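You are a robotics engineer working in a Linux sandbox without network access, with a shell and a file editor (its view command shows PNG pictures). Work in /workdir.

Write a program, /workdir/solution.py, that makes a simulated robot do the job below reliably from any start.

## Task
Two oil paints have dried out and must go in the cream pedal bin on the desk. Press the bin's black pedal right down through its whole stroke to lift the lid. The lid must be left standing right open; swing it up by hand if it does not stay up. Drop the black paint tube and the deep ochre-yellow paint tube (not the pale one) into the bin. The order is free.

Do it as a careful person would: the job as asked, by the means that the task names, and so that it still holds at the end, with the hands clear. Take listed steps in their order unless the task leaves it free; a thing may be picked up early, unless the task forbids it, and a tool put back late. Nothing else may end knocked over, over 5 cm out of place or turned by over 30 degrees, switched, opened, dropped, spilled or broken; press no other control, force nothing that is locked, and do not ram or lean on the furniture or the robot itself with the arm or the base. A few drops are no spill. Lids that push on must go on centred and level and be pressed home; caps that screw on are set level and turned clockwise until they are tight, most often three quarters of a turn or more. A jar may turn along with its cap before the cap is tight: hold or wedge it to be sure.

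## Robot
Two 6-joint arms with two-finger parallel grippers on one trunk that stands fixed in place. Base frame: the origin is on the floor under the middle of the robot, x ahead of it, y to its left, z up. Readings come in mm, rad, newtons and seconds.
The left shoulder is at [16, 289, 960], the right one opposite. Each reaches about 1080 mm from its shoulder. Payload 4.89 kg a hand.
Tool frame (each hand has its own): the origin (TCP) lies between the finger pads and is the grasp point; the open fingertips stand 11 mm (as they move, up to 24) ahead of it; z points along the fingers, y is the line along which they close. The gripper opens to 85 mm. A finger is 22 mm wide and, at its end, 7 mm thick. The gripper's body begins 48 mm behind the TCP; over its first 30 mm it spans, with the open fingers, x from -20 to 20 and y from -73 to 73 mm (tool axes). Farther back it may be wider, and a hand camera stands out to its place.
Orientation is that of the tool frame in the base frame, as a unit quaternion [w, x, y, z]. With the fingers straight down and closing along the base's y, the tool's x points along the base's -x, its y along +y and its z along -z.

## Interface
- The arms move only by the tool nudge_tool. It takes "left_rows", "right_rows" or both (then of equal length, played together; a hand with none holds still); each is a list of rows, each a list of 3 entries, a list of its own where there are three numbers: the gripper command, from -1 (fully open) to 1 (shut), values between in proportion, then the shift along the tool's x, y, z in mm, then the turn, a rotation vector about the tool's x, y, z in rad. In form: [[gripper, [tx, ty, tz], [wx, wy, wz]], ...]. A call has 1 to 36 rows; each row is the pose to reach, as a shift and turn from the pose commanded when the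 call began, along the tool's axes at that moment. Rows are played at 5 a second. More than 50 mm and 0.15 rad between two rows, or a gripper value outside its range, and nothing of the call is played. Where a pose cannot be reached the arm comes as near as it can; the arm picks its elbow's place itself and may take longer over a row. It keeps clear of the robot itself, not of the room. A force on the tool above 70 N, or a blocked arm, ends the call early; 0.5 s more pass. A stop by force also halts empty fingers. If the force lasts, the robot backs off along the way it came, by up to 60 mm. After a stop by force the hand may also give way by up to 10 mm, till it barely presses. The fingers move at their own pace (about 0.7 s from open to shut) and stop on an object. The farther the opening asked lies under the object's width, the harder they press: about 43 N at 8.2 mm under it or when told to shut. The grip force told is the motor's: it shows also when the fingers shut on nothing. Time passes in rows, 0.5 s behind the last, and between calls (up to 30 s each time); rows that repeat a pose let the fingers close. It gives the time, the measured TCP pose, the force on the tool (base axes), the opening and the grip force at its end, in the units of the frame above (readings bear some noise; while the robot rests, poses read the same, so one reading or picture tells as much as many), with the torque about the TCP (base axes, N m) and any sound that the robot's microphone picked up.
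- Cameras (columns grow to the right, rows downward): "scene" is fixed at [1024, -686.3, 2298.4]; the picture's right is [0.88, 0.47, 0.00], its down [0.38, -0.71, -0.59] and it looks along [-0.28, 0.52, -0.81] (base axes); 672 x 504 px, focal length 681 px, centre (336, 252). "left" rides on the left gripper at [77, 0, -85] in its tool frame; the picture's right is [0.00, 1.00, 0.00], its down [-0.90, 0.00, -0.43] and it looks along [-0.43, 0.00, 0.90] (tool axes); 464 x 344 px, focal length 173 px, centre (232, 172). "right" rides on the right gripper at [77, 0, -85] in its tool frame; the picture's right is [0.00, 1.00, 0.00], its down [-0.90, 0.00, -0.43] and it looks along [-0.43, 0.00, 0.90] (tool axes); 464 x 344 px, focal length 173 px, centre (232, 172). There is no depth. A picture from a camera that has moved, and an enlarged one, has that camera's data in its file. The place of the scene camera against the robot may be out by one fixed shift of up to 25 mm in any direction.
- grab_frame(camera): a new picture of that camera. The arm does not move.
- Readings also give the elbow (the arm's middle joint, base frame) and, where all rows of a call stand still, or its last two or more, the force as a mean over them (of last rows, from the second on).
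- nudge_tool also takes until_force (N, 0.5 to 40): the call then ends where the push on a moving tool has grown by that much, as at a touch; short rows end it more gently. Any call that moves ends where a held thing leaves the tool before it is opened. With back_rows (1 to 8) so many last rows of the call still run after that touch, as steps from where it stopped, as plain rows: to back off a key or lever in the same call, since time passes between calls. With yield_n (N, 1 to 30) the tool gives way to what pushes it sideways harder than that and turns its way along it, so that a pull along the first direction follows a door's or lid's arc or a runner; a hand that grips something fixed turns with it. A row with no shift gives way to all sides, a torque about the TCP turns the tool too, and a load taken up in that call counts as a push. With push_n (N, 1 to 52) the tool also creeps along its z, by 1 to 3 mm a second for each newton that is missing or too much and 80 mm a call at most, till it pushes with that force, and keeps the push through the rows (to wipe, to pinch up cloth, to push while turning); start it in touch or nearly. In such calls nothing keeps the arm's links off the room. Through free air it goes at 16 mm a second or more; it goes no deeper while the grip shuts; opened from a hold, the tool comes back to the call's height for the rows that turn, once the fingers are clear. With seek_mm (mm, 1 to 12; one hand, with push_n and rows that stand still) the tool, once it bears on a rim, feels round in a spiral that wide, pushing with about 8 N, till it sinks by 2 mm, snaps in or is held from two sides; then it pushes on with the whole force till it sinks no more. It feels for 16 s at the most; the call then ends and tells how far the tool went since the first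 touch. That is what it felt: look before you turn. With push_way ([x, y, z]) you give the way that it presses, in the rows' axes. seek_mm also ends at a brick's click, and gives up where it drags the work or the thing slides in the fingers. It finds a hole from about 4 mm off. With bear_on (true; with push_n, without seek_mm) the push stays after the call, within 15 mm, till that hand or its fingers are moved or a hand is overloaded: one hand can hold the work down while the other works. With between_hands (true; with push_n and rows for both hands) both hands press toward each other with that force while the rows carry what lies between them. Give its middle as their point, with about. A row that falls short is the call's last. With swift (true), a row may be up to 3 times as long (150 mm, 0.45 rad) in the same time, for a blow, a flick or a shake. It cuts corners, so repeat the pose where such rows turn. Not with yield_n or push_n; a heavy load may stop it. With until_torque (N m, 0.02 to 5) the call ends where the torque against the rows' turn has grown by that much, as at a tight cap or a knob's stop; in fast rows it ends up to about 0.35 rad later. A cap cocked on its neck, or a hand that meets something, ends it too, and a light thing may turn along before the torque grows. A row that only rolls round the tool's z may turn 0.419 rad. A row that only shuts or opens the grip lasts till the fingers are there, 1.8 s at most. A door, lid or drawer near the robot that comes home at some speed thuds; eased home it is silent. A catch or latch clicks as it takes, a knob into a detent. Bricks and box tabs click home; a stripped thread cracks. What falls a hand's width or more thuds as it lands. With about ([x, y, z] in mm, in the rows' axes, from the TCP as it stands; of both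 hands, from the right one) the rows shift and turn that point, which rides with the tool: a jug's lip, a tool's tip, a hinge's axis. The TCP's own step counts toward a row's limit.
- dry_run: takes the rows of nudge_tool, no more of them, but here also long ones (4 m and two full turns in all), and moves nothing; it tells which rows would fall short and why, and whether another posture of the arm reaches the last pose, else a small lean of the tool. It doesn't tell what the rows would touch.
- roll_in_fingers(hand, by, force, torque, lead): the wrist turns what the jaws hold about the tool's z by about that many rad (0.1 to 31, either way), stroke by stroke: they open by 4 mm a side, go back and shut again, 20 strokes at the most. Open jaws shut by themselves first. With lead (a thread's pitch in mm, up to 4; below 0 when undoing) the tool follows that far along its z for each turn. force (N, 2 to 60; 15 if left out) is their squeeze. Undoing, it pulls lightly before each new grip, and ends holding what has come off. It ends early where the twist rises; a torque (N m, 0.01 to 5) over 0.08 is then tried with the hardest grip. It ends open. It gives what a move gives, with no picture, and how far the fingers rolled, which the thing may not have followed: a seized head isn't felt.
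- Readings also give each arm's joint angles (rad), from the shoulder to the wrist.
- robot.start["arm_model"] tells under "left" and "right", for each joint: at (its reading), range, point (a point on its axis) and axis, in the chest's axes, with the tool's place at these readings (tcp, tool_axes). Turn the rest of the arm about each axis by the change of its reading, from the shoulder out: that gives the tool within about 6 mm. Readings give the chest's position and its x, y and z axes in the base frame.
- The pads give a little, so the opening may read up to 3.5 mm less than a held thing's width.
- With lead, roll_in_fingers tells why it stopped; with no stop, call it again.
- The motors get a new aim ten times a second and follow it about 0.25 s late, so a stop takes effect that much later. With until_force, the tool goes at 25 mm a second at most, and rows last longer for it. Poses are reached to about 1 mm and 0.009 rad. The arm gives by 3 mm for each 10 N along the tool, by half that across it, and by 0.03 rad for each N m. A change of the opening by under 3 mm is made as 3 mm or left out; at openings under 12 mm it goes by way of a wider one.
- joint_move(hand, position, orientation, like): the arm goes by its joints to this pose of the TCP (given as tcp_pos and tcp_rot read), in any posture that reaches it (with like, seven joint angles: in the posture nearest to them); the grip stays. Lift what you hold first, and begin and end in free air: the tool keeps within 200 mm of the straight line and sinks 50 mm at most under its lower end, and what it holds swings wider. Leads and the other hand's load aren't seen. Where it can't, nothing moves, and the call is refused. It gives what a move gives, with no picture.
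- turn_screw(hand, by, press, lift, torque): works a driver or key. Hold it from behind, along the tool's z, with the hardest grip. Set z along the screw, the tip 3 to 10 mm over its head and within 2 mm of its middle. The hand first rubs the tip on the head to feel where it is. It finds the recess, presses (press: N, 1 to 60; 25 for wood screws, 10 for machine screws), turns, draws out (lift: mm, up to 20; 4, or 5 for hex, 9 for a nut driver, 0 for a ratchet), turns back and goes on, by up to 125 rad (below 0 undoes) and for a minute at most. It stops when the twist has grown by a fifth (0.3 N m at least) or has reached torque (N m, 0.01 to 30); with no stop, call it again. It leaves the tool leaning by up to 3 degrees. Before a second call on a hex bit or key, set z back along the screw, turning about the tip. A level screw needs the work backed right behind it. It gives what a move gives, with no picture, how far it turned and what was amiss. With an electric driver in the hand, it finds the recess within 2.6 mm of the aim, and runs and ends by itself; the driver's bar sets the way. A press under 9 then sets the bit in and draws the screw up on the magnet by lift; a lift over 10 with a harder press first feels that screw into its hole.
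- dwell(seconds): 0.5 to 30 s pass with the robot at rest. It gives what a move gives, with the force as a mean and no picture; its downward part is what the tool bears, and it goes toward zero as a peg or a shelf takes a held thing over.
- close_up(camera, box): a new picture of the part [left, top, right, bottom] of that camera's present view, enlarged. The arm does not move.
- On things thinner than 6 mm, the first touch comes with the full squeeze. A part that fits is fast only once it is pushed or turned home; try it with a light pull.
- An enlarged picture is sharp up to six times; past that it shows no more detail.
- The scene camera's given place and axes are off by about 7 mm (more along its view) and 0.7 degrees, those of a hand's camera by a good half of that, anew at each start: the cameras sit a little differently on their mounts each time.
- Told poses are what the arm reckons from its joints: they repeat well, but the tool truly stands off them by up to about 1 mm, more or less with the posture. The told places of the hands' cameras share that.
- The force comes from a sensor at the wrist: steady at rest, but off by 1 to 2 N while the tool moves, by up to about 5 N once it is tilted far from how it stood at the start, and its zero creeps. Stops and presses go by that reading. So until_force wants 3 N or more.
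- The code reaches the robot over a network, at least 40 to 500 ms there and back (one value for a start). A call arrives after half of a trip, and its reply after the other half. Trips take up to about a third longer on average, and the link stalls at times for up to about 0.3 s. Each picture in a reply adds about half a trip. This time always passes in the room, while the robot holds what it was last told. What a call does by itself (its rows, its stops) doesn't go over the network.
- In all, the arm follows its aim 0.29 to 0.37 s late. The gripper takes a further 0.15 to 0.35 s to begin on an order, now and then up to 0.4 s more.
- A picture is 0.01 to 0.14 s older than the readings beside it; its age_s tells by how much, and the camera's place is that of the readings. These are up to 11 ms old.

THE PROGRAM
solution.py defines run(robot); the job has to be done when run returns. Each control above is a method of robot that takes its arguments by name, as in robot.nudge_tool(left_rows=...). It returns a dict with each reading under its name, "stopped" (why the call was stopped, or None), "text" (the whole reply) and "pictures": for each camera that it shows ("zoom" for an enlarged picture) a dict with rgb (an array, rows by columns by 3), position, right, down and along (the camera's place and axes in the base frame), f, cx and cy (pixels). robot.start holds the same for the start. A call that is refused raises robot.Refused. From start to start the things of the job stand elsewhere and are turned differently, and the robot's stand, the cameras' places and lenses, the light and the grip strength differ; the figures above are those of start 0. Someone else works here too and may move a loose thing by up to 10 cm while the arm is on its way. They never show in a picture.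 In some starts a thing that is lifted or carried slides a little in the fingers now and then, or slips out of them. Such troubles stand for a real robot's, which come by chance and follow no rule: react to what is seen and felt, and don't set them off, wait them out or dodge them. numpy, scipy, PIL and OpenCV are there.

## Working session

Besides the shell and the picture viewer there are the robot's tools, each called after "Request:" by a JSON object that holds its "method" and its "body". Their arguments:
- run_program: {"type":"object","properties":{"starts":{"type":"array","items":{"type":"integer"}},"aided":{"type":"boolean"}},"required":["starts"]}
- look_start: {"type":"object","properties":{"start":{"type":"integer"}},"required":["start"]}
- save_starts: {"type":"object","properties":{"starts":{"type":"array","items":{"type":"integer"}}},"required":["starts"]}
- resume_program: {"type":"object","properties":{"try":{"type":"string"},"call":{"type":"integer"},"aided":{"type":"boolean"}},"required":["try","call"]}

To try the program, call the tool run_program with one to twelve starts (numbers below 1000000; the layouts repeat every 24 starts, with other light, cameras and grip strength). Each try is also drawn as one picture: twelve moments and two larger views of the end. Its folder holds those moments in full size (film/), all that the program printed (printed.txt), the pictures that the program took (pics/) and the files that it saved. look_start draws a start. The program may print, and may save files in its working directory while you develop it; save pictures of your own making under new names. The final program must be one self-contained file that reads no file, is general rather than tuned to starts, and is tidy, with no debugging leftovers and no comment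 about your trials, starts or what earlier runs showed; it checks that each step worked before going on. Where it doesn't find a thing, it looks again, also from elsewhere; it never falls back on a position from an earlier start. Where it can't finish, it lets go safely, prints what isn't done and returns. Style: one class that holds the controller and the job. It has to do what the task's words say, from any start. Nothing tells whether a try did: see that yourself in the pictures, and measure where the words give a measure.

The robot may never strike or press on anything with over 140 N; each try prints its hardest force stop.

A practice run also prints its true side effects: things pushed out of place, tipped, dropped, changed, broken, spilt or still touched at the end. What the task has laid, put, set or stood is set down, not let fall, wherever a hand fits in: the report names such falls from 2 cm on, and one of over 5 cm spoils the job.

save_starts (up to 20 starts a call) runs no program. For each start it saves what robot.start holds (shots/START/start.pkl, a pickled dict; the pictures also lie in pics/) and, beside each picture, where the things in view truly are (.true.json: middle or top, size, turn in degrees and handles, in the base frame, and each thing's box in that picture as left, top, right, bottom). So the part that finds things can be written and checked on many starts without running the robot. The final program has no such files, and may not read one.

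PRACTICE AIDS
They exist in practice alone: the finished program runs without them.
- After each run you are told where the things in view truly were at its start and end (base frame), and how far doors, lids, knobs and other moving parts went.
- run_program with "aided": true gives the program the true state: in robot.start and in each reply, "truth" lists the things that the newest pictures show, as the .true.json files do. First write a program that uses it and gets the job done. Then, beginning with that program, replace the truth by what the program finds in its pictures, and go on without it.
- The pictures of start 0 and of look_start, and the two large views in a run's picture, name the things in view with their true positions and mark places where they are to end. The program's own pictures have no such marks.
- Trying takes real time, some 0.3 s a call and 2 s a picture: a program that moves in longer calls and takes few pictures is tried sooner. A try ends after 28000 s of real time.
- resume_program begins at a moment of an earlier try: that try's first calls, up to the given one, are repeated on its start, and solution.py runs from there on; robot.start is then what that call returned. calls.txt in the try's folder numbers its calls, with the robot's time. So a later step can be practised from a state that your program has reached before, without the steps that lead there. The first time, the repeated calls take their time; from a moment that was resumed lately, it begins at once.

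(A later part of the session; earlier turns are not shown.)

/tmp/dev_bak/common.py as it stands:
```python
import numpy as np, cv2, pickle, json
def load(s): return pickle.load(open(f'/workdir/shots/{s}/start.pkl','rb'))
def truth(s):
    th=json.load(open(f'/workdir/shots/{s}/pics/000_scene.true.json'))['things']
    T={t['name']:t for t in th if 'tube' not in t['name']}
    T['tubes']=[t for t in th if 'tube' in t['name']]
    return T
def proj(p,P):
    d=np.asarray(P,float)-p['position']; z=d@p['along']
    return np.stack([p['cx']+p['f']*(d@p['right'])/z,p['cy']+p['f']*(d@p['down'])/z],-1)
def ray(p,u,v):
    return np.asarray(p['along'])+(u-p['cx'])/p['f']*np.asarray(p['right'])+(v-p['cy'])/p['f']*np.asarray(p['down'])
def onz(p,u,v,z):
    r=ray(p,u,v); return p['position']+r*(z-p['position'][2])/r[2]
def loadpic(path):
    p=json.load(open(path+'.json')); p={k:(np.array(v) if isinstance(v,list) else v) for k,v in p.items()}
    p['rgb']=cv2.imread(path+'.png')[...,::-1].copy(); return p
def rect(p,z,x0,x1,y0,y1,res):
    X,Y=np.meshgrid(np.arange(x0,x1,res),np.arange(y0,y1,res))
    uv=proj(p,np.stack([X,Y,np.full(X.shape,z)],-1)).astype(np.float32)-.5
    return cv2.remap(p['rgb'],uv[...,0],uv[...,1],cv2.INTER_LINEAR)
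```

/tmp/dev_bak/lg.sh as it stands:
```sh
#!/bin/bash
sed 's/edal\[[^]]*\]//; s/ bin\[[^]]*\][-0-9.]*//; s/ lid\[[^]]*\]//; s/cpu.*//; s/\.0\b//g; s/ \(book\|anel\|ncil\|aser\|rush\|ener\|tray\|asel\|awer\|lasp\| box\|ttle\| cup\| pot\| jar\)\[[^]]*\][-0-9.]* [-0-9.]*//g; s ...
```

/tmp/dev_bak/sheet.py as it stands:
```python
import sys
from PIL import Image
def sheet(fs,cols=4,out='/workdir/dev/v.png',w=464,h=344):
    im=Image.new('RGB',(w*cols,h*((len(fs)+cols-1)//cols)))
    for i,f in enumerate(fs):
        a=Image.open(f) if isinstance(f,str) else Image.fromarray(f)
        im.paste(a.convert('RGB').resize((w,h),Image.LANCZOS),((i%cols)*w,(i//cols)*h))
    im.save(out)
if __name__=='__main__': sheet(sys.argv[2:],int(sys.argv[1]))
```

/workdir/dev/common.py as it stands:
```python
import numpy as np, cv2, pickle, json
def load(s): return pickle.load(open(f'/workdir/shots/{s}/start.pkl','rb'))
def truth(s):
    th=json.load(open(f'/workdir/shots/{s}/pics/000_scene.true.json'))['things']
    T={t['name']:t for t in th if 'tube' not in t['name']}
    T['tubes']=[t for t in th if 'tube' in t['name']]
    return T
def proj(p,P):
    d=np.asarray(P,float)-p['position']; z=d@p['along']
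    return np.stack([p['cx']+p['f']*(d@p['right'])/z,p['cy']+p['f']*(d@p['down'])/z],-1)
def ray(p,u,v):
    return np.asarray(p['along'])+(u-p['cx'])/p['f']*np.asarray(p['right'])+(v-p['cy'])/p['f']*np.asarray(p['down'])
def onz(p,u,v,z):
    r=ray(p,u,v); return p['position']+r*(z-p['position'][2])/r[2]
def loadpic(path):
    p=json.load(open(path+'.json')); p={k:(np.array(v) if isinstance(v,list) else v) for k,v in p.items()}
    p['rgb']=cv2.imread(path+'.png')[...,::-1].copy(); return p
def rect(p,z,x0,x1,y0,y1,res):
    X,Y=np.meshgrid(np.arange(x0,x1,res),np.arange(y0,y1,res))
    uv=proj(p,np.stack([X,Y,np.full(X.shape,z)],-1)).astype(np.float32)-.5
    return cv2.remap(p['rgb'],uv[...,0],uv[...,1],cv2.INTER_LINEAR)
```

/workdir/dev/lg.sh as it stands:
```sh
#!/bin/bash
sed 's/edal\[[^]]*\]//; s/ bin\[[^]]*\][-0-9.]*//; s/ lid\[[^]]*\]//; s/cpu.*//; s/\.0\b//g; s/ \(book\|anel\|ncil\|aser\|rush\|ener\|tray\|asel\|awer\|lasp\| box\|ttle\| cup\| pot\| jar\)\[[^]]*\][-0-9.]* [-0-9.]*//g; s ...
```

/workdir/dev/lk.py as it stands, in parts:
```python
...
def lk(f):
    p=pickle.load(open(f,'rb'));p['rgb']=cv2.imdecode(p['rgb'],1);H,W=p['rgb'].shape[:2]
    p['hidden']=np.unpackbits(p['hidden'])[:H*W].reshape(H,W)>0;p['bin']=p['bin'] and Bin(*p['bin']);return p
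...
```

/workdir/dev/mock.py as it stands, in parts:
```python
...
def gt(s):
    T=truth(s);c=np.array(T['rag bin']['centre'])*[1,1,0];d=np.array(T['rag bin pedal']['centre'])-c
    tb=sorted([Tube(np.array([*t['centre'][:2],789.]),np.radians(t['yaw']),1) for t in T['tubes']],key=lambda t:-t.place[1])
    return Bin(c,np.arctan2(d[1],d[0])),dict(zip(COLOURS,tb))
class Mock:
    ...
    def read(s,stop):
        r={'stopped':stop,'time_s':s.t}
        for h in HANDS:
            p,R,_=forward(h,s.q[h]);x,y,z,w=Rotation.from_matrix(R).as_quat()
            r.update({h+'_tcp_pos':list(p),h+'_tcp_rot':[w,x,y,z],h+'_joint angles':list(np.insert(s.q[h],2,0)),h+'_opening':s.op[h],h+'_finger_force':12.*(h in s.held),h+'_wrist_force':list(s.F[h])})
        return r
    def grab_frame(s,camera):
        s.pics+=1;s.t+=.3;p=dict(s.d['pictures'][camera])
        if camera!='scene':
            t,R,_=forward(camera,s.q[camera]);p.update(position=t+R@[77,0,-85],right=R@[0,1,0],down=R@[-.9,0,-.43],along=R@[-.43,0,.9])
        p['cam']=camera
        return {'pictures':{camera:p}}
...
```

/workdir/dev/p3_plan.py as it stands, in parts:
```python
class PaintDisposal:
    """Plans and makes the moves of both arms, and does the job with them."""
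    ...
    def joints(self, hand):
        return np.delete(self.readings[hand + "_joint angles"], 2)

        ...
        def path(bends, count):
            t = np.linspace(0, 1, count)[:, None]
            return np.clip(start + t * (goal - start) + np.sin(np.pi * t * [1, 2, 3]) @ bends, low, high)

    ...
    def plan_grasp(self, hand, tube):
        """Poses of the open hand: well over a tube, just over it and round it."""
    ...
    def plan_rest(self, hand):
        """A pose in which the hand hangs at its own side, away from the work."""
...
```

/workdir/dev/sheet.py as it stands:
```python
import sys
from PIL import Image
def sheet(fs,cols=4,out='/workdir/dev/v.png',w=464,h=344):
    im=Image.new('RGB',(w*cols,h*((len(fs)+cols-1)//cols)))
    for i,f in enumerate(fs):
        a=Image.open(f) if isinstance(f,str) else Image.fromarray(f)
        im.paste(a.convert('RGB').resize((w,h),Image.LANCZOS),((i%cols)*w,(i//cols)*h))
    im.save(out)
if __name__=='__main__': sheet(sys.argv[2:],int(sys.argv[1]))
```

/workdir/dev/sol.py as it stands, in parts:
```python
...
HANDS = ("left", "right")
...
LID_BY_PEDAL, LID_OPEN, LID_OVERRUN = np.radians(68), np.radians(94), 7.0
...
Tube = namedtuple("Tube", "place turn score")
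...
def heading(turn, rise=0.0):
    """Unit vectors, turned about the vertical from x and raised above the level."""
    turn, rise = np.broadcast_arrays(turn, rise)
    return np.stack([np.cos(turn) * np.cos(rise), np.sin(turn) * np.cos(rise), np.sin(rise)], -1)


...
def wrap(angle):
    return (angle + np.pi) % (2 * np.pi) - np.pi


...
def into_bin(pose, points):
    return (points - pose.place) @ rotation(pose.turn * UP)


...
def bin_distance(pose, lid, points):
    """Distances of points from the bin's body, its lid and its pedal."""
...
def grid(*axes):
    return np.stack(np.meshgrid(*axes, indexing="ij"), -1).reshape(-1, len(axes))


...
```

Request:
{"method": "run_program", "body": {"starts": [8,9,10,11,12,13,14,15], "aided": true}}

```text
start 8: the program ran to its end; ended at 253 s after 115 calls; force stops 0; side effects: none; picture: runs/015_start8/film.png
truly, at the start (base frame, mm): rag bin pedal middle [593.0, 175.0, 819.0], turned to -0.0 degrees (shut 0.0, open 6.0); rag bin lid middle [741.0, 193.0, 1143.0], turned to -0.0 degrees (shut 0.0, open 94.0); oil paint tube middle [730.0, 542.0, 792.0], turned 128.0 degrees; rag bin middle [742.0, 193.0, 952.0], turned -83.0 degrees; oil paint tube middle [978.0, 138.0, 792.0], turned 53.0 degrees
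truly, at the end (base frame, mm): rag bin pedal middle [593.0, 176.0, 819.0], turned to -0.0 degrees (shut 0.0, open 6.0); rag bin lid middle [889.0, 210.0, 1254.0], turned to 94.0 degrees (shut 0.0, open 94.0); oil paint tube middle [742.0, 205.0, 816.0], turned 84.0 degrees; rag bin middle [742.0, 193.0, 952.0], turned -83.0 degrees; oil paint tube middle [810.0, 187.0, 816.0], turned -125.0 degrees
truly, parts that move: rag bin pedal turns from 0 (shut) to 6 (open) degrees: -0 at the start, -0 to 6.5 on the way, -0 at the end; rag bin lid turns from 0 (shut) to 94 (open) degrees: -0 at the start, -0 to 94 on the way, 94 at the end; desk first upper drawer slides from 0 (shut) to 336 (open) mm: 0 at the start, 0 to 0 on the way, 0 at the end; desk first lower drawer slides from 0 (shut) to 336 (open) mm: 0 at the start, 0 to 0 on the way, 0 at the end; table easel drawer slides from 0 (shut) to 120 (open) mm: 110 at the start, 110 to 110 on the way, 110 at the end; desk second upper drawer slides from 0 (shut) to 336 (open) mm: 0 at the start, 0 to 0 on the way, 0 at the end
Trouble: the fingers missed the black tube.
Trouble: the left arm was stopped: stopped in row 5 (left hand): the held thing left the tool; the commanded pose is now the measured one.
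The job is done.

start 9: the program ran to its end; ended at 149 s after 57 calls; force stops 0; side effects: none; picture: runs/015_start9/film.png
truly, at the start (base frame, mm): rag bin pedal middle [458.0, 662.0, 819.0], turned to -0.0 degrees (shut 0.0, open 6.0); rag bin lid middle [604.0, 634.0, 1143.0], turned to -0.0 degrees (shut 0.0, open 94.0); oil paint tube middle [394.0, 751.0, 792.0], turned -147.0 degrees; rag bin middle [605.0, 634.0, 952.0], turned -101.0 degrees; oil paint tube middle [986.0, 325.0, 792.0], turned 128.0 degrees
truly, at the end (base frame, mm): rag bin pedal middle [458.0, 662.0, 819.0], turned to -0.0 degrees (shut 0.0, open 6.0); rag bin lid middle [751.0, 605.0, 1254.0], turned to 94.0 degrees (shut 0.0, open 94.0); oil paint tube middle [592.0, 636.0, 816.0], turned -178.0 degrees; rag bin middle [605.0, 634.0, 952.0], turned -101.0 degrees; oil paint tube middle [669.0, 578.0, 810.0], turned 57.0 degrees
truly, parts that move: rag bin pedal turns from 0 (shut) to 6 (open) degrees: -0 at the start, -0 to 6.5 on the way, -0 at the end; rag bin lid turns from 0 (shut) to 94 (open) degrees: -0 at the start, -0 to 94 on the way, 94 at the end; desk first upper drawer slides from 0 (shut) to 336 (open) mm: 0 at the start, 0 to 0 on the way, 0 at the end; desk first lower drawer slides from 0 (shut) to 336 (open) mm: 0 at the start, 0 to 0 on the way, 0 at the end; desk second upper drawer slides from 0 (shut) to 336 (open) mm: 0 at the start, 0 to 0 on the way, 0 at the end; desk second lower drawer slides from 0 (shut) to 336 (open) mm: 0 at the start, 0 to 0 on the way, 0 at the end; pochade box clasp turns from 0 (shut) to 90 (open) degrees: -0 at the start, -0 to -0 on the way, -0 at the end; table easel drawer slides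 from 0 (shut) to 120 (open) mm: 110 at the start, 110 to 110 on the way, 110 at the end
The job is done.

start 10: the program ran to its end; ended at 157 s after 64 calls; force stops 0; side effects: none; picture: runs/015_start10/film.png
truly, at the start (base frame, mm): rag bin pedal middle [736.0, -27.0, 819.0], turned to -0.0 degrees (shut 0.0, open 6.0); rag bin lid middle [808.0, 103.0, 1143.0], turned to -0.0 degrees (shut 0.0, open 94.0); oil paint tube middle [828.0, 501.0, 792.0], turned 166.0 degrees; rag bin middle [809.0, 104.0, 952.0], turned -29.0 degrees; oil paint tube middle [779.0, -337.0, 792.0], turned -123.0 degrees
truly, at the end (base frame, mm): rag bin pedal middle [736.0, -27.0, 819.0], turned to -0.0 degrees (shut 0.0, open 6.0); rag bin lid middle [881.0, 233.0, 1254.0], turned to 94.0 degrees (shut 0.0, open 94.0); oil paint tube middle [806.0, 107.0, 816.0], turned 125.0 degrees; rag bin middle [809.0, 104.0, 952.0], turned -29.0 degrees; oil paint tube middle [773.0, 174.0, 810.0], turned 29.0 degrees
truly, parts that move: rag bin pedal turns from 0 (shut) to 6 (open) degrees: -0 at the start, -0 to 6.5 on the way, -0 at the end; rag bin lid turns from 0 (shut) to 94 (open) degrees: -0 at the start, -0 to 94 on the way, 94 at the end; desk first upper drawer slides from 0 (shut) to 336 (open) mm: 0 at the start, 0 to 0 on the way, 0 at the end; desk first lower drawer slides from 0 (shut) to 336 (open) mm: 0 at the start, 0 to 0 on the way, 0 at the end; desk second lower drawer slides from 0 (shut) to 336 (open) mm: 0 at the start, 0 to 0 on the way, 0 at the end; table easel drawer slides from 0 (shut) to 120 (open) mm: 110 at the start, 110 to 110 on the way, 110 at the end
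The job is done.

start 11: the program ran to its end; ended at 158 s after 63 calls; force stops 0; side effects: none; picture: runs/015_start11/film.png
truly, at the start (base frame, mm): rag bin pedal middle [759.0, 54.0, 819.0], turned to -0.0 degrees (shut 0.0, open 6.0); rag bin lid middle [906.0, 32.0, 1143.0], turned to -0.0 degrees (shut 0.0, open 94.0); oil paint tube middle [762.0, 311.0, 792.0], turned -84.0 degrees; rag bin middle [907.0, 32.0, 952.0], turned -99.0 degrees; oil paint tube middle [998.0, -275.0, 792.0], turned 137.0 degrees
truly, at the end (base frame, mm): rag bin pedal middle [759.0, 54.0, 819.0], turned to -0.0 degrees (shut 0.0, open 6.0); rag bin lid middle [1053.0, 10.0, 1254.0], turned to 94.0 degrees (shut 0.0, open 94.0); oil paint tube middle [941.0, -12.0, 816.0], turned -68.0 degrees; rag bin middle [907.0, 32.0, 952.0], turned -99.0 degrees; oil paint tube middle [928.0, 67.0, 816.0], turned -153.0 degrees
truly, parts that move: rag bin pedal turns from 0 (shut) to 6 (open) degrees: -0 at the start, -0 to 6.5 on the way, -0 at the end; rag bin lid turns from 0 (shut) to 94 (open) degrees: -0 at the start, -0 to 94 on the way, 94 at the end; desk first upper drawer slides from 0 (shut) to 336 (open) mm: 0 at the start, 0 to 0 on the way, 0 at the end; desk first lower drawer slides from 0 (shut) to 336 (open) mm: 0 at the start, 0 to 0 on the way, 0 at the end; desk second upper drawer slides from 0 (shut) to 336 (open) mm: 0 at the start, 0 to 0 on the way, 0 at the end; desk second lower drawer slides from 0 (shut) to 336 (open) mm: 0 at the start, 0 to 0 on the way, 0 at the end
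The job is done.

start 12: the program ran to its end; ended at 152 s after 61 calls; force stops 0; side effects: none; picture: runs/015_start12/film.png
truly, at the start (base frame, mm): rag bin pedal middle [664.0, 209.0, 819.0], turned to -0.0 degrees (shut 0.0, open 6.0); rag bin lid middle [808.0, 249.0, 1143.0], turned to -0.0 degrees (shut 0.0, open 94.0); oil paint tube middle [839.0, 525.0, 792.0], turned 100.0 degrees; rag bin middle [809.0, 249.0, 952.0], turned -75.0 degrees; oil paint tube middle [908.0, -199.0, 792.0], turned -134.0 degrees
truly, at the end (base frame, mm): rag bin pedal middle [664.0, 209.0, 819.0], turned to -0.0 degrees (shut 0.0, open 6.0); rag bin lid middle [952.0, 288.0, 1254.0], turned to 94.0 degrees (shut 0.0, open 94.0); oil paint tube middle [837.0, 279.0, 810.0], turned 25.0 degrees; rag bin middle [809.0, 249.0, 952.0], turned -75.0 degrees; oil paint tube middle [818.0, 307.0, 829.0], turned -83.0 degrees
truly, parts that move: rag bin pedal turns from 0 (shut) to 6 (open) degrees: -0 at the start, -0 to 6.5 on the way, -0 at the end; rag bin lid turns from 0 (shut) to 94 (open) degrees: -0 at the start, -0 to 94 on the way, 94 at the end; desk first upper drawer slides from 0 (shut) to 336 (open) mm: 0 at the start, 0 to 0 on the way, 0 at the end; desk first lower drawer slides from 0 (shut) to 336 (open) mm: 0 at the start, 0 to 0 on the way, 0 at the end; table easel drawer slides from 0 (shut) to 120 (open) mm: 110 at the start, 110 to 110 on the way, 110 at the end
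The job is done.

start 13: the program ran to its end; ended at 167 s after 66 calls; force stops 0; side effects: none; picture: runs/015_start13/film.png
truly, at the start (base frame, mm): rag bin pedal middle [723.0, -128.0, 819.0], turned to -0.0 degrees (shut 0.0, open 6.0); rag bin lid middle [824.0, -19.0, 1143.0], turned to -0.0 degrees (shut 0.0, open 94.0); oil paint tube middle [829.0, 354.0, 792.0], turned 167.0 degrees; rag bin middle [825.0, -18.0, 952.0], turned -43.0 degrees; oil paint tube middle [760.0, -297.0, 792.0], turned 157.0 degrees
truly, at the end (base frame, mm): rag bin pedal middle [723.0, -128.0, 819.0], turned to -0.0 degrees (shut 0.0, open 6.0); rag bin lid middle [925.0, 91.0, 1254.0], turned to 94.0 degrees (shut 0.0, open 94.0); oil paint tube middle [877.0, -55.0, 816.0], turned -175.0 degrees; rag bin middle [825.0, -18.0, 952.0], turned -43.0 degrees; oil paint tube middle [878.0, -27.0, 812.0], turned -172.0 degrees
truly, parts that move: rag bin pedal turns from 0 (shut) to 6 (open) degrees: -0 at the start, -0 to 6.5 on the way, -0 at the end; rag bin lid turns from 0 (shut) to 94 (open) degrees: -0 at the start, -0 to 94 on the way, 94 at the end; desk first upper drawer slides from 0 (shut) to 336 (open) mm: 0 at the start, 0 to 0 on the way, 0 at the end; desk first lower drawer slides from 0 (shut) to 336 (open) mm: 0 at the start, 0 to 0 on the way, 0 at the end; table easel drawer slides from 0 (shut) to 120 (open) mm: 110 at the start, 110 to 110 on the way, 110 at the end; desk second upper drawer slides from 0 (shut) to 336 (open) mm: 0 at the start, 0 to 0 on the way, 0 at the end; desk second lower drawer slides from 0 (shut) to 336 (open) mm: 0 at the start, 0 to 0 on the way, 0 at the end
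The job is done.

start 14: the program ran to its end; ended at 178 s after 67 calls; force stops 0; side effects: none; picture: runs/015_start14/film.png
truly, at the start (base frame, mm): rag bin pedal middle [769.0, -22.0, 819.0], turned to -0.0 degrees (shut 0.0, open 6.0); rag bin lid middle [800.0, -168.0, 1143.0], turned to -0.0 degrees (shut 0.0, open 94.0); oil paint tube middle [781.0, 225.0, 792.0], turned -137.0 degrees; rag bin middle [800.0, -169.0, 952.0], turned -168.0 degrees; oil paint tube middle [804.0, -513.0, 792.0], turned -100.0 degrees
truly, at the end (base frame, mm): rag bin pedal middle [769.0, -22.0, 819.0], turned to -0.0 degrees (shut 0.0, open 6.0); rag bin lid middle [831.0, -314.0, 1254.0], turned to 94.0 degrees (shut 0.0, open 94.0); oil paint tube middle [808.0, -195.0, 816.0], turned 8.0 degrees; rag bin middle [800.0, -169.0, 952.0], turned -168.0 degrees; oil paint tube middle [784.0, -99.0, 816.0], turned 7.0 degrees
truly, parts that move: rag bin pedal turns from 0 (shut) to 6 (open) degrees: -0 at the start, -0 to 6.5 on the way, -0 at the end; rag bin lid turns from 0 (shut) to 94 (open) degrees: -0 at the start, -0 to 94 on the way, 94 at the end; desk first upper drawer slides from 0 (shut) to 336 (open) mm: 0 at the start, 0 to 0 on the way, 0 at the end; desk first lower drawer slides from 0 (shut) to 336 (open) mm: 0 at the start, 0 to 0 on the way, 0 at the end; table easel drawer slides from 0 (shut) to 120 (open) mm: 110 at the start, 110 to 110 on the way, 110 at the end
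The job is done.

start 15: the program ran to its end; ended at 244 s after 99 calls; force stops 0; side effects: none; picture: runs/015_start15/film.png
truly, at the start (base frame, mm): rag bin pedal middle [697.0, -92.0, 819.0], turned to -0.0 degrees (shut 0.0, open 6.0); rag bin lid middle [808.0, 7.0, 1143.0], turned to -0.0 degrees (shut 0.0, open 94.0); oil paint tube middle [838.0, 397.0, 792.0], turned -33.0 degrees; rag bin middle [809.0, 8.0, 952.0], turned -48.0 degrees; oil paint tube middle [782.0, -214.0, 792.0], turned 14.0 degrees
truly, at the end (base frame, mm): rag bin pedal middle [697.0, -92.0, 819.0], turned to -0.0 degrees (shut 0.0, open 6.0); rag bin lid middle [920.0, 106.0, 1254.0], turned to 94.0 degrees (shut 0.0, open 94.0); oil paint tube middle [830.0, 18.0, 816.0], turned -57.0 degrees; rag bin middle [809.0, 8.0, 952.0], turned -48.0 degrees; oil paint tube middle [789.0, -42.0, 810.0], turned -97.0 degrees
truly, parts that move: rag bin pedal turns from 0 (shut) to 6 (open) degrees: -0 at the start, -0 to 6.5 on the way, -0 at the end; rag bin lid turns from 0 (shut) to 94 (open) degrees: -0 at the start, -0 to 94 on the way, 94 at the end; desk first upper drawer slides from 0 (shut) to 336 (open) mm: 0 at the start, 0 to 0 on the way, 0 at the end; desk first lower drawer slides from 0 (shut) to 336 (open) mm: 0 at the start, 0 to 0 on the way, 0 at the end; desk second upper drawer slides from 0 (shut) to 336 (open) mm: 0 at the start, 0 to 0 on the way, 0 at the end; desk second lower drawer slides from 0 (shut) to 336 (open) mm: 0 at the start, 0 to 0 on the way, 0 at the end; table easel drawer slides from 0 (shut) to 120 (open) mm: 110 at the start, 110 to 110 on the way, 110 at the end
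Trouble: the left arm was stopped: stopped in row 7 (left hand): the held thing left the tool; the commanded pose is now the measured one.
Trouble: the right arm was stopped: stopped in row 7 (right hand): the held thing left the tool; the commanded pose is now the measured one.
The job is done.
```

```bash
cd /workdir; dev/lg.sh runs/015_start8 | sed -n '/pick_up black/,$p' | grep -v 'mouth_share\|lid_scores\|locate_pedal\|locate_bin' | cut -c1-130 | head -120
```

```text
pick_up black
find_tube black
  #23 look scene |  -0  94 tube[730, 542, 792]128    tube[978, 138, 792]53 
    locate_tubes black [748, 548] 120 0.74; [912, -380] 105 0.29; 
    locate_tubes ochre [984, 136] 60 0.68; [276, -756] -15 0.15; 
  #24 t63.6 r rows16 p[393.1, -473.8, 1300.1] F[0.6, -0.7, 0.2] o85.2/0.1 
  #25 t66.3 l rows10 p[684.3, 502.3, 1117] F[-0.6, 0.1, 0.7] o84.8/0 
  #26 look left |  -0  94 tube[730, 542, 792]128    tube[978, 138, 792]53 
    locate_tubes black [728, 536] 135 0.83; [952, 792] -105 0.23; 
  #27 t69.8 l rows11 p[738.3, 526.1, 918.8] F[-0.3, -0.4, 0.2] o66/0.1 
  #28 look left |  -0  94 tube[730, 542, 792]128    tube[978, 138, 792]53 
    locate_tubes black [722, 540] 128 0.92; [604, 470] -30 0.14; 
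  #29 t72.3 l rows3 p[733.8, 526.7, 844.5] F[0, -0.3, 0.5] o66/0.1 
  #30 t74.7 l rows7 p[732.3, 525.8, 805] F[0.3, -0.1, 0.7] o66/0.2 
  #31 t76.3 l rows2 p[732.3, 525.8, 805.1] F[0.3, 0, 0.8] o28.8/0.1 
  #32 t78 l rows2 p[732.3, 525.8, 805.1] F[0.3, 0, 0.6] o26/0 
  #33 t79.7 l rows2 p[732.3, 525.8, 805.1] F[0.3, 0.1, 0.6] o22.8/0 
  #34 t80.8 l rows2 p[732.3, 525.8, 805.1] F[0.4, -0.1, 0.6] o20/0.1 
  #35 t82.4 l rows2 p[732.3, 525.8, 805.1] F[0.3, 0, 0.6] o16.8/0 
  #36 t83.5 l rows2 p[732.3, 525.8, 805.1] F[0.3, 0, 0.6] o14/0.1 
  #37 t84.5 l rows2 p[732.3, 525.8, 805.1] F[0.2, -0.4, 0.7] o10/0 
!! pick_up the fingers missed the black tube
free_hands
  #38 t86.4 l rows2 p[732.3, 525.8, 805.1] F[0.2, -0.1, 0.7] o66.4/0 
  #39 t92.5 l rows27 p[732.8, 525.8, 884.7] F[0.4, -0.3, 0.1] o66.4/0.1 
survey_bin
  #40 t96.7 l rows16 p[474.6, 190.6, 1346.5] F[0.4, -0.4, 0.5] o85.2/0.1 
  #41 look left |  -0  94 tube[748, 625, 792]132    tube[978, 138, 792]53 
  #42 look scene |  -0  94 tube[748, 625, 792]132    tube[978, 138, 792]53 
    locate_tubes black [748, 616] 135 0.79; [928, -404] 150 0.37; 
    locate_tubes ochre [580, 640] -15 0.10; [1148, -192] 60 0.09; 
pick_up black
find_tube black
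  #43 look scene |  -0  94 tube[748, 625, 792]132    tube[978, 138, 792]53 
    locate_tubes black [760, 620] 135 0.83; [912, -384] 105 0.33; 
    locate_tubes ochre [980, 132] 60 0.69; [272, -756] -15 0.15; 
  #44 t106.3 l rows11 p[630.2, 486.5, 1109.4] F[0.1, -1.3, 1.2] o85.2/0.1 
  #45 look left |  -0  94 tube[748, 625, 792]132    tube[978, 138, 792]53 
    locate_tubes black [750, 620] 135 0.83; [602, 524] 75 0.25; 
  #46 t110.4 l rows14 p[756.6, 609.7, 918.6] F[0.3, -0.5, 0.7] o66.4/0 
  #47 look left |  -0  94 tube[748, 625, 792]132    tube[978, 138, 792]53 
    locate_tubes black [750, 628] 135 0.69; [620, 490] 83 0.08; 
  #48 t112.8 l rows3 p[762.2, 617, 844.8] F[0.4, -0.4, 0.3] o66.4/0 
  #49 t115.2 l rows7 p[762.6, 615.4, 803.7] F[0.2, -0.6, 0.2] o66.4/0.2 
  #50 t116.9 l rows2 p[762.6, 615.4, 803.8] F[0.1, -0.8, 0.4] o29.1/0 
  #51 t118.5 l rows2 p[762.6, 615.5, 803.9] F[0.1, -0.6, 0.8] o28.4/9.9 
  #52 t119.8 l rows7 p[761.4, 616.2, 872.1] F[-0.3, -0.2, 0] o25.6/0 STOP5 the held thing left the tool
!! pick_up the left arm was stopped: STOP5 the held thing left the tool
free_hands
  #53 t121.3 l rows2 p[761.7, 616.5, 872.1] F[0.1, -0.1, 0.3] o65.6/0 
  #54 t127.3 l rows27 p[761, 616.7, 951.6] F[-0.2, 0.1, -0.4] o65.6/0.1 
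survey_bin
  #55 t131.2 l rows16 p[471.5, 236.3, 1340.2] F[0.6, -0.4, 0.4] o85.2/0 
  #56 look left |  -0  94 tube[750, 629, 792]134    tube[978, 138, 792]53 
  #57 look scene |  -0  94 tube[750, 629, 792]134    tube[978, 138, 792]53 
    locate_tubes black [740, 576] -165 0.52; [976, -236] 165 0.34; 
    locate_tubes ochre [1104, 592] 135 0.09; [576, 632] -45 0.07; 
pick_up black
find_tube black
  #58 look scene |  -0  94 tube[750, 629, 792]134    tube[978, 138, 792]53 
    locate_tubes black [764, 628] 135 0.82; [304, -768] 60 0.25; 
    locate_tubes ochre [984, 132] 60 0.69; [280, -756] -15 0.15; 
  #59 t140.6 l rows12 p[594.4, 576.5, 1084.4] F[0, -0.8, 1.3] o85.2/0 
  #60 look left |  -0  94 tube[750, 629, 792]134    tube[978, 138, 792]53 
    locate_tubes black [754, 632] 135 0.84; [1070, 600] 90 0.22; 
  #61 t143.5 l rows7 p[761.6, 624.2, 918.5] F[0, -0.4, 1] o66.4/0.1 
  #62 look left |  -0  94 tube[750, 629, 792]134    tube[978, 138, 792]53 
    locate_tubes black [754, 632] 135 0.70; [660, 596] -150 0.08; 
  #63 t145.9 l rows3 p[763.8, 622.4, 844.3] F[0, 0.2, 0.5] o66.4/0.2 
  #64 t148.3 l rows7 p[763.7, 621.8, 804.6] F[0.3, -0.4, 0.2] o66.4/0 
  #65 t149.8 l rows2 p[763.7, 621.9, 804.7] F[0.3, -0.8, 1] o29.1/0.2 
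  #66 t151.4 l rows2 p[763.7, 622, 804.8] F[0.3, -0.9, 1.1] o28.8/9.9 
  #67 t153.5 l rows7 p[762.3, 622.1, 919.7] F[-0.3, -0.3, -1.5] o28.8/10.1 
drop_in
  #68 t158.8 l rows21 p[747.5, 176, 1207.1] F[0, 0, -0.7] o28.8/9.7 
  #69 look left |  -0  94 tube[754, 190, 1194]63    tube[978, 138, 792]53 
  #70 t160.6 l rows2 p[747.6, 176.3, 1206.9] F[0.8, 0, 0.1] o66/0.1  heard: thud
lies_in_bin black
  #71 t162 l rows4 p[724.5, 207.1, 1237.4] F[0.6, -0.7, 0.2] o84.8/0 
  #72 look left |  -0  94 tube[755, 194, 816]69    tube[978, 138, 792]53 
  #73 look left |  -0  94 tube[755, 194, 816]69    tube[978, 138, 792]53 
    area_in_bin black 4012 
pick_up ochre
find_tube ochre
  #74 look scene |  -0  94 tube[755, 194, 816]69    tube[978, 138, 792]53 
    locate_tubes ochre [984, 132] 60 0.68; [1076, -900] 135 0.10; 
  #75 t167 l rows12 p[375.3, 478, 1294.3] F[0.8, -0.3, 0.4] o84.8/0.2 
  #76 t171.3 r rows17 p[834.6, -83.6, 1037.7] F[-1.1, -1.8, -3.8] o85.2/0.1 
  #77 look right |  -0  94 tube[755, 194, 816]69    tube[978, 138, 792]53 
    locate_tubes ochre [984, 148] 60 0.46; [1300, 356] 30 0.12; 
  #78 t176 r rows17 p[394.2, -474.2, 1298.9] F[0.4, -0.1, -0.1] o85.2/0.1 
  #79 t178.6 l rows9 p[636.9, 465.2, 1113.2] F[0.1, -0.8, 1.2] o84.8/0 
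  #80 look left |  -0  94 tube[755, 194, 816]69    tube[978, 138, 792]53 
    locate_tubes ochre [1048, 597] 120 0.09; [940, 797] -75 0.08; 
  #81 t181.6 l rows9 p[376, 480.1, 1295.3] F[0.3, -1, 0.9] o84.8/0 
  #82 t185.3 r rows15 p[781.4, -97.9, 1106.9] F[0.2, -0.1, -1.3] o85.2/0 
  #83 look right |  -0  94 tube[755, 194, 816]69    tube[978, 138, 792]53 
    locate_tubes ochre [981, 148] 60 0.41; [1137, -160] 75 0.10; 
  #84 t189.8 r rows15 p[393.9, -474.5, 1297.9] F[0.3, -0.2, -0.1] o85.2/0.1 
  #85 t192.3 l rows9 p[583.9, 652.1, 1113] F[-0.1, -0.2, 1.4] o84.8/0.1 
  #86 look left |  -0  94 tube[755, 194, 816]69    tube[978, 138, 792]53 
    locate_tubes ochre [614, 749] -90 0.09; [618, 845] 105 0.02; 
  #87 t195.3 l rows9 p[376.5, 478.2, 1293.4] F[0.2, 0, 0.4] o84.8/0.1 
  #88 t198.5 r rows13 p[812, -307.4, 1118.4] F[-0.1, -0.6, -1] o85.2/0 
  #89 look right |  -0  94 tube[755, 194, 816]69    tube[978, 138, 792]53 
    locate_tubes ochre [1181, -623] 60 0.20; [1177, -543] -150 0.11; 
  #90 t202.3 r rows13 p[393.3, -473.9, 1295.2] F[0.4, -0.3, -0.3] o85.2/0 
  #91 t205.8 l rows13 p[819.3, 480.7, 1093.3] F[0.2, 0.4, 0.6] o84.8/0 
  #92 look left |  -0  94 tube[755, 194, 816]69    tube[978, 138, 792]53 
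    locate_tubes ochre [1257, 312] -135 0.14; [1245, 496] -180 0.09; 
  #93 t210 l rows13 p[454.4, 246.5, 1124.3] F[0.1, -0.7, 0.7] o84.8/0.1 
  #94 look left |  -0  94 tube[755, 194, 816]69    tube[978, 138, 792]53 
    locate_tubes ochre [554, 553] -30 0.07; [558, 173] -75 0.03; 
  #95 t212.6 l rows7 p[469, 22.3, 1105.6] F[0.8, -0.1, 0.4] o84.8/0.1 
  #96 look left |  -0  94 tube[755, 194, 816]69    tube[978, 138, 792]53 
    locate_tubes ochre [552, 85] 0 0.03; [544, 5] 0 0.03; 
  #97 t217.1 l rows14 p[373.8, 479.2, 1292.7] F[0.1, -0.1, 0.8] o84.8/0 
  #98 t222.6 r rows24 p[936.4, 78.3, 901.7] F[-1.6, -2.1, -4.7] o66.4/0.1 
  #99 look right |  -0  94 tube[755, 194, 816]69    tube[978, 138, 792]53 
    locate_tubes ochre [986, 144] 52 0.61; [1108, 46] 75 0.05; 
```

View /workdir/runs/015_start8/film.png

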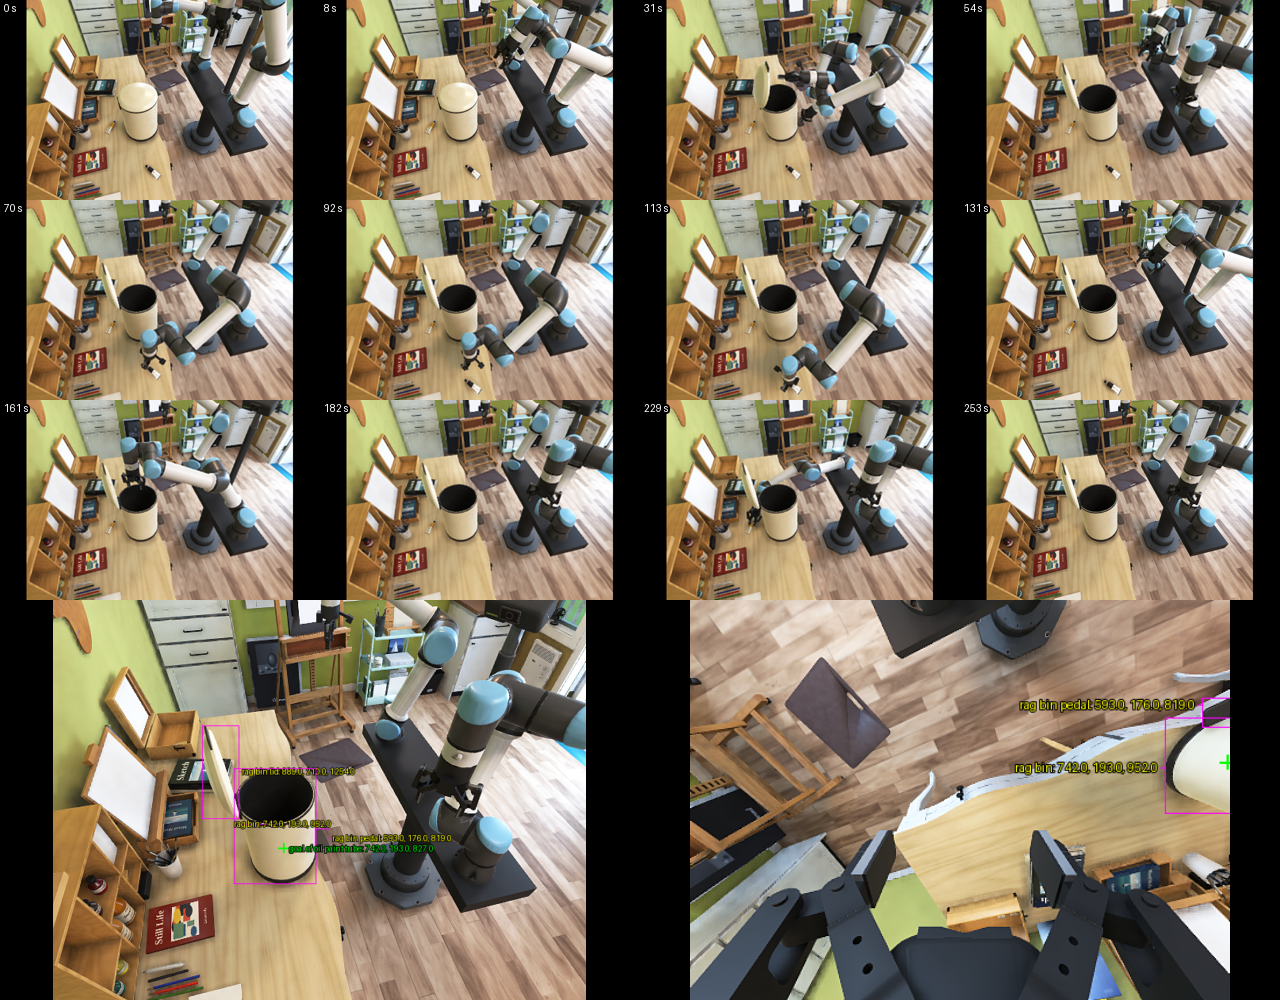

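```bash
cd /workdir; dev/lg.sh runs/015_start15 | sed -n '/pick_up black/,$p' | grep -v 'mouth_share\|lid_scores\|locate_pedal\|locate_bin' | cut -c1-120 | grep -B7 -A6 '!!'; for d in runs/015_*; do echo $d $(grep -h 'area_in_bin' $d/log.txt | awk '{print $3}') "|" $(grep -h mouth_share $d/log.txt | awk '{print $2}') "|" $(grep -h lid_scores $d/log.txt | awk '{print $2}'); done
```

```text
    locate_tubes black [832, 398] -38 0.74; [778, 458] 120 0.16; 
  #32 t89.3 l rows3 p[817, 409.5, 844.6] F[-0.8, -0.5, 1] o66.3/0.1 
  #33 t92 l rows7 p[816.8, 409.8, 804.4] F[-0.8, -0.5, 1.6] o66.3/0 
  #34 t93.7 l rows2 p[816.8, 409.9, 804.4] F[-0.8, -0.7, 1.8] o29/0.1 
  #35 t95.8 l rows2 p[816.8, 409.8, 804.5] F[-0.7, -0.6, 1.4] o27.7/8 
  #36 t97.5 l rows2 p[816.8, 409.8, 804.7] F[-0.7, -0.4, 1.5] o25.7/12.4 
  #37 t99.6 l rows7 p[815.3, 410.6, 909.3] F[-0.5, -0.3, -0.4] o23.1/0 STOP7 the held thing left the tool
!! pick_up the left arm was stopped: STOP7 the held thing left the tool
free_hands
  #38 t101.5 l rows2 p[815.3, 410.6, 909.5] F[-0.4, -0.3, -0.4] o66.3/0 
survey_bin
  #39 t105.7 l rows16 p[376, 479, 1293.7] F[-0.7, -0.1, 0.4] o66.3/0 
  #40 t108.9 r rows11 p[585.1, -288.9, 1243.1] F[-0.7, 0.5, -0.2] o85.1/0.1 
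  #41 look right |  -0  94 tube[831, 397, 792]-43    tube[782, -214, 792]14 
--
    locate_tubes ochre [788, -210] 15 0.79; [868, -206] 172 0.00; 
  #67 t172.3 r rows3 p[776, -214.6, 846.2] F[0, 0.4, 0.3] o66.3/0 
  #68 t175 r rows7 p[775.5, -214.9, 805.2] F[-0.1, 0.3, 0] o66.3/0 
  #69 t178.2 r rows2 p[775.7, -214.7, 806.4] F[-0.3, 0.3, 0.7] o29.7/0.1 STOP2 the held thing left the tool
  #70 t179.6 r rows2 p[775.7, -214.8, 806.5] F[0.5, 0.1, 0.4] o26.4/1.8 
  #71 t181.3 r rows2 p[775.7, -214.8, 806.6] F[0.1, 0.3, 0.3] o26.1/13 
  #72 t183.4 r rows7 p[780.7, -216.4, 912.5] F[-0.3, 0.3, -0.7] o22.4/0.1 STOP7 the held thing left the tool
!! pick_up the right arm was stopped: STOP7 the held thing left the tool
free_hands
  #73 t186 r rows2 p[780.6, -216.4, 912.5] F[-0.3, 0, -0.2] o65.7/0.1 
survey_bin
  #74 t189.4 r rows12 p[657.6, -215.5, 1346.5] F[-0.5, 0.4, 0.6] o85.1/0 
  #75 look right |  -0  94 tube[824, 6, 816]-46    tube[793, -177, 786]11 
  #76 look scene |  -0  94 tube[824, 6, 816]-46    tube[793, -177, 786]11 
runs/015_start10 3640 808 | 0.00 0.00 1.00 1.00 1.00 0.99 1.00 1.00 | 96 94 88 94
runs/015_start11 5052 908 | 0.00 0.00 1.00 0.95 1.00 0.98 0.99 1.00 | 87 76 82 76
runs/015_start12 3528 812 | 0.00 0.00 1.00 1.00 1.00 0.98 1.00 1.00 | 87 93 96 93
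runs/015_start13 4076 812 | 0.00 0.00 1.00 1.00 1.00 0.97 1.00 1.00 | 95 94 95 95
runs/015_start14 3264 332 | 0.00 0.00 1.00 1.00 1.00 1.00 1.00 1.00 | 43 96 30 96
runs/015_start15 4196 620 | 0.00 0.00 1.00 1.00 1.00 1.00 1.00 1.00 1.00 1.00 | 86 96 86 96 89 93 31 95
runs/015_start8 4012 900 | 0.00 0.00 1.00 1.00 1.00 0.99 1.00 1.00 1.00 1.00 | 96 94 90 93 96 93 94 93
runs/015_start9 3728 752 | 0.00 0.00 1.00 0.99 1.00 1.00 1.00 1.00 | 96 95 93 96
```

```bash
cd /workdir/dev; export OMP_NUM_THREADS=1; (python3 mock.py 24 60 100 > m1.txt 2>&1 &); python3 mock.py 60 96 100 > m2.txt 2>&1; sleep 30; cat m1.txt m2.txt | grep -v "job is done" | grep -v "^[0-9]* OK.*[0-9] $" | uniq -c; grep -c OK m1.txt m2.txt
```

```text
      6 Trouble: the tube is out of reach.
      1 Not done: the ochre tube is not seen in the bin.
      1 32 FAIL ['black'] sim 174 calls 50 pics 36 gap 29 far 981 cpu 6.5 
      6 Trouble: the tube is out of reach.
      1 Not done: the ochre tube is not seen in the bin.
      1 53 FAIL ['black'] sim 128 calls 38 pics 36 gap 29 far 1024 cpu 3.1 
      6 Trouble: the tube is out of reach.
      1 Not done: the ochre tube is not seen in the bin.
      1 80 FAIL ['black'] sim 132 calls 40 pics 36 gap 29 far 959 cpu 7.7 
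m1.txt:34
m2.txt:35
```

```bash
cd /workdir/dev; cat > tr.py <<'E'
from mock import *
for n in (32,53,80):
    m=Mock(n%24,n,100);t=m.tubes['ochre'];print(n,m.bin,t,into_bin(m.bin,t.place).round(),np.degrees(wrap(t.turn-m.bin.turn)).round())
# reach map for moved tubes
import sys
res=[]
for n in range(24):
    m=Mock(n);P=PaintDisposal(m);P.bin=m.bin;P.lid=LID_OPEN;P.rest={h:P.plan_rest(h).joints[0] for h in HANDS};rng=np.random.default_rng(n);bad=[];N=0
    for c,t in m.tubes.items():
        for k in range(8):
            u=Tube(t.place+rng.uniform(50,100)*heading(rng.uniform(-4,4)),t.turn+rng.uniform(-.6,.6),1)
            ends=u.place+np.linspace(-57,57,5)[:,None]*heading(u.turn)
            b=bin_distance(m.bin,LID_OPEN,ends+[0,0,10])
            if min(b[0].min(),b[2].min())<30:continue
            N+=1
            if not any(P.plan_grasp(h,u) for h in HANDS):bad.append((c,u.place[:2].round().tolist(),int(b[0].min()),int(np.degrees(wrap(u.turn)))))
    print(n,N,bad,flush=True)
E
export OMP_NUM_THREADS=1; python3 tr.py
```

```text
32 Bin(place=array([721.61456982, 197.33376973,   0.        ]), turn=np.float64(-3.0921957949792276)) Tube(place=array([1044.02031316,  129.94236793,  789.        ]), turn=0.27235986123020206, score=1) [-319.   83.  789.] -167.0
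53 Bin(place=array([769.66761967,   8.13463923,   0.        ]), turn=np.float64(-2.6698582565556035)) Tube(place=array([1089.65904694, -140.24176608,  789.        ]), turn=-1.2715759903462143, score=1) [-218.  278.  789.] 80.0
80 Bin(place=array([756.18947988, 164.10512781,   0.        ]), turn=np.float64(-2.983486975215488)) Tube(place=array([1027.0532912 ,   68.93402424,  789.        ]), turn=-1.2666109656446125, score=1) [-253.  137.  789.] 98.0
0 15 []
1 16 []
2 16 []
3 12 []
4 13 []
5 15 []
6 16 []
7 16 []
8 15 [('ochre', [912.0, 144.0], 30, 43)]
9 13 []
10 16 []
11 16 []
12 16 []
13 15 []
14 16 []
15 13 []
16 15 []
17 12 []
18 16 []
19 16 []
20 15 []
21 16 []
22 16 []
23 15 []
```

```bash
cd /workdir/dev; python3 - <<'E'
import json,glob,collections
for n in range(24):
    T={}
    for f in glob.glob(f'/workdir/shots/{n}/pics/*.true.json'):
        for t in json.load(open(f))['things']:
            if 'bin' not in t['name'] and 'tube' not in t['name']: T[t['name']]=(t['centre'],t.get('axis'))
    print(n,T)
E
python3 - <<'E'
import sys;sys.path.insert(0,'/workdir/dev')
from lk import *
import collections
names=collections.Counter()
for f in glob.glob('/workdir/runs/015_*/look*.pkl'):
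    for t in lk(f)['truth']: names[t['name']]+=1
print(names)
E
```

```text
0 {}
1 {}
2 {}
3 {}
4 {}
5 {}
6 {}
7 {}
8 {}
9 {}
10 {}
11 {}
12 {}
13 {}
14 {}
15 {}
16 {}
17 {}
18 {}
19 {}
20 {}
21 {}
22 {}
23 {}
Counter({'oil paint tube': 376, 'rag bin pedal': 188, 'rag bin lid': 188, 'rag bin': 188, 'sketchbook': 34, 'desk first upper drawer': 28, 'blunt pencil': 27, 'round brush': 23, 'art book': 21, 'desk first lower drawer': 19, 'sketch panel': 13, 'blending stump': 10, 'charcoal stick': 8, 'table easel drawer': 7, 'eraser': 7, 'desk second upper drawer': 6, 'desk second lower drawer': 6, 'canvas panel': 2, 'ink bottle': 1, 'brush cup': 1, 'table easel': 1, 'pochade box clasp': 1})
```

```bash
cd /workdir/dev; cat > reg.py <<'E'
from mock import *
import pickle
from lk import lk
import glob
def top(p):
    P=grid(np.arange(200,1700,2.),np.arange(-1100,1300,2.),[783.]);p=dict(p)
    for k in ("position","right","down","along"):p[k]=np.array(p[k],float)
    return np.nan_to_num(read(p,p['rgb'].astype(np.float32),P)).reshape(750,1200,3).astype(np.uint8)
S=cv2.SIFT_create(4000)
tops={n:top(load(n)['pictures']['scene']) for n in range(24)}
F={n:S.detectAndCompute(cv2.cvtColor(t,cv2.COLOR_RGB2GRAY),None) for n,t in tops.items()}
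def match(a,b):
    ms=[m for m,k in cv2.BFMatcher().knnMatch(F[a][1],F[b][1],k=2) if m.distance<.8*k.distance]
    A=np.float32([F[a][0][m.queryIdx].pt for m in ms]);B=np.float32([F[b][0][m.trainIdx].pt for m in ms])
    M,inl=cv2.estimateAffinePartial2D(A,B,ransacReprojThreshold=5)
    return np.vstack([M,[0,0,1]]),inl.sum()
Ms={}
for n in range(24):
    M,k=match(n,1);Ms[n]=M;print(n,k,round(np.hypot(M[0,0],M[0,1]),3),np.degrees(np.arctan2(M[0,1],M[0,0])).round(),end='; ')
pickle.dump(Ms,open('reg.pkl','wb'))
st=np.stack([cv2.warpAffine(tops[n],Ms[n][:2],(1200,750)) for n in range(24)]).astype(np.float32);st[st.sum(-1)==0]=np.nan
im=np.nan_to_num(np.nanmedian(st,0)).astype(np.uint8)
cv2.imwrite('desk.png',im[...,::-1])
def px(n,p):return tuple((Ms[n]@[(p[1]+1100)/2,(p[0]-200)/2,1])[:2].astype(int).tolist())
for n in range(24):
    b,t=gt(n);cv2.circle(im,px(n,b.place),3,(255,255,255),-1)
    for c,u in t.items():
        cv2.line(im,px(n,u.place-57*heading(u.turn)),px(n,u.place+57*heading(u.turn)),(0,0,255) if c=='black' else (255,0,0),1);cv2.putText(im,str(n),px(n,u.place),0,.35,(0,0,0))
cv2.imwrite('v.png',im[...,::-1])
E
python3 reg.py 2>&1 | grep -v Warn
```

```text
  im=np.nan_to_num(np.nanmedian(st,0)).astype(np.uint8)
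0 72 1.025 1.0; 1 877 1.0 -0.0; 2 37 1.013 -1.0; 3 17 0.943 -1.0; 4 105 0.998 -1.0; 5 27 0.938 -1.0; 6 7 1.041 -0.0; 7 80 0.988 -1.0; 8 51 0.983 1.0; 9 16 0.99 -45.0; 10 92 0.996 -1.0; 11 6 0.115 -68.0; 12 44 0.988 1.0; 13 69 1.019 -0.0; 14 103 1.018 1.0; 15 67 1.008 -2.0; 16 77 0.985 0.0; 17 31 0.998 0.0; 18 50 1.021 1.0; 19 64 0.983 0.0; 20 13 1.027 0.0; 21 91 0.992 -0.0; 22 19 1.02 0.0; 23 186 0.994 -0.0; 
```

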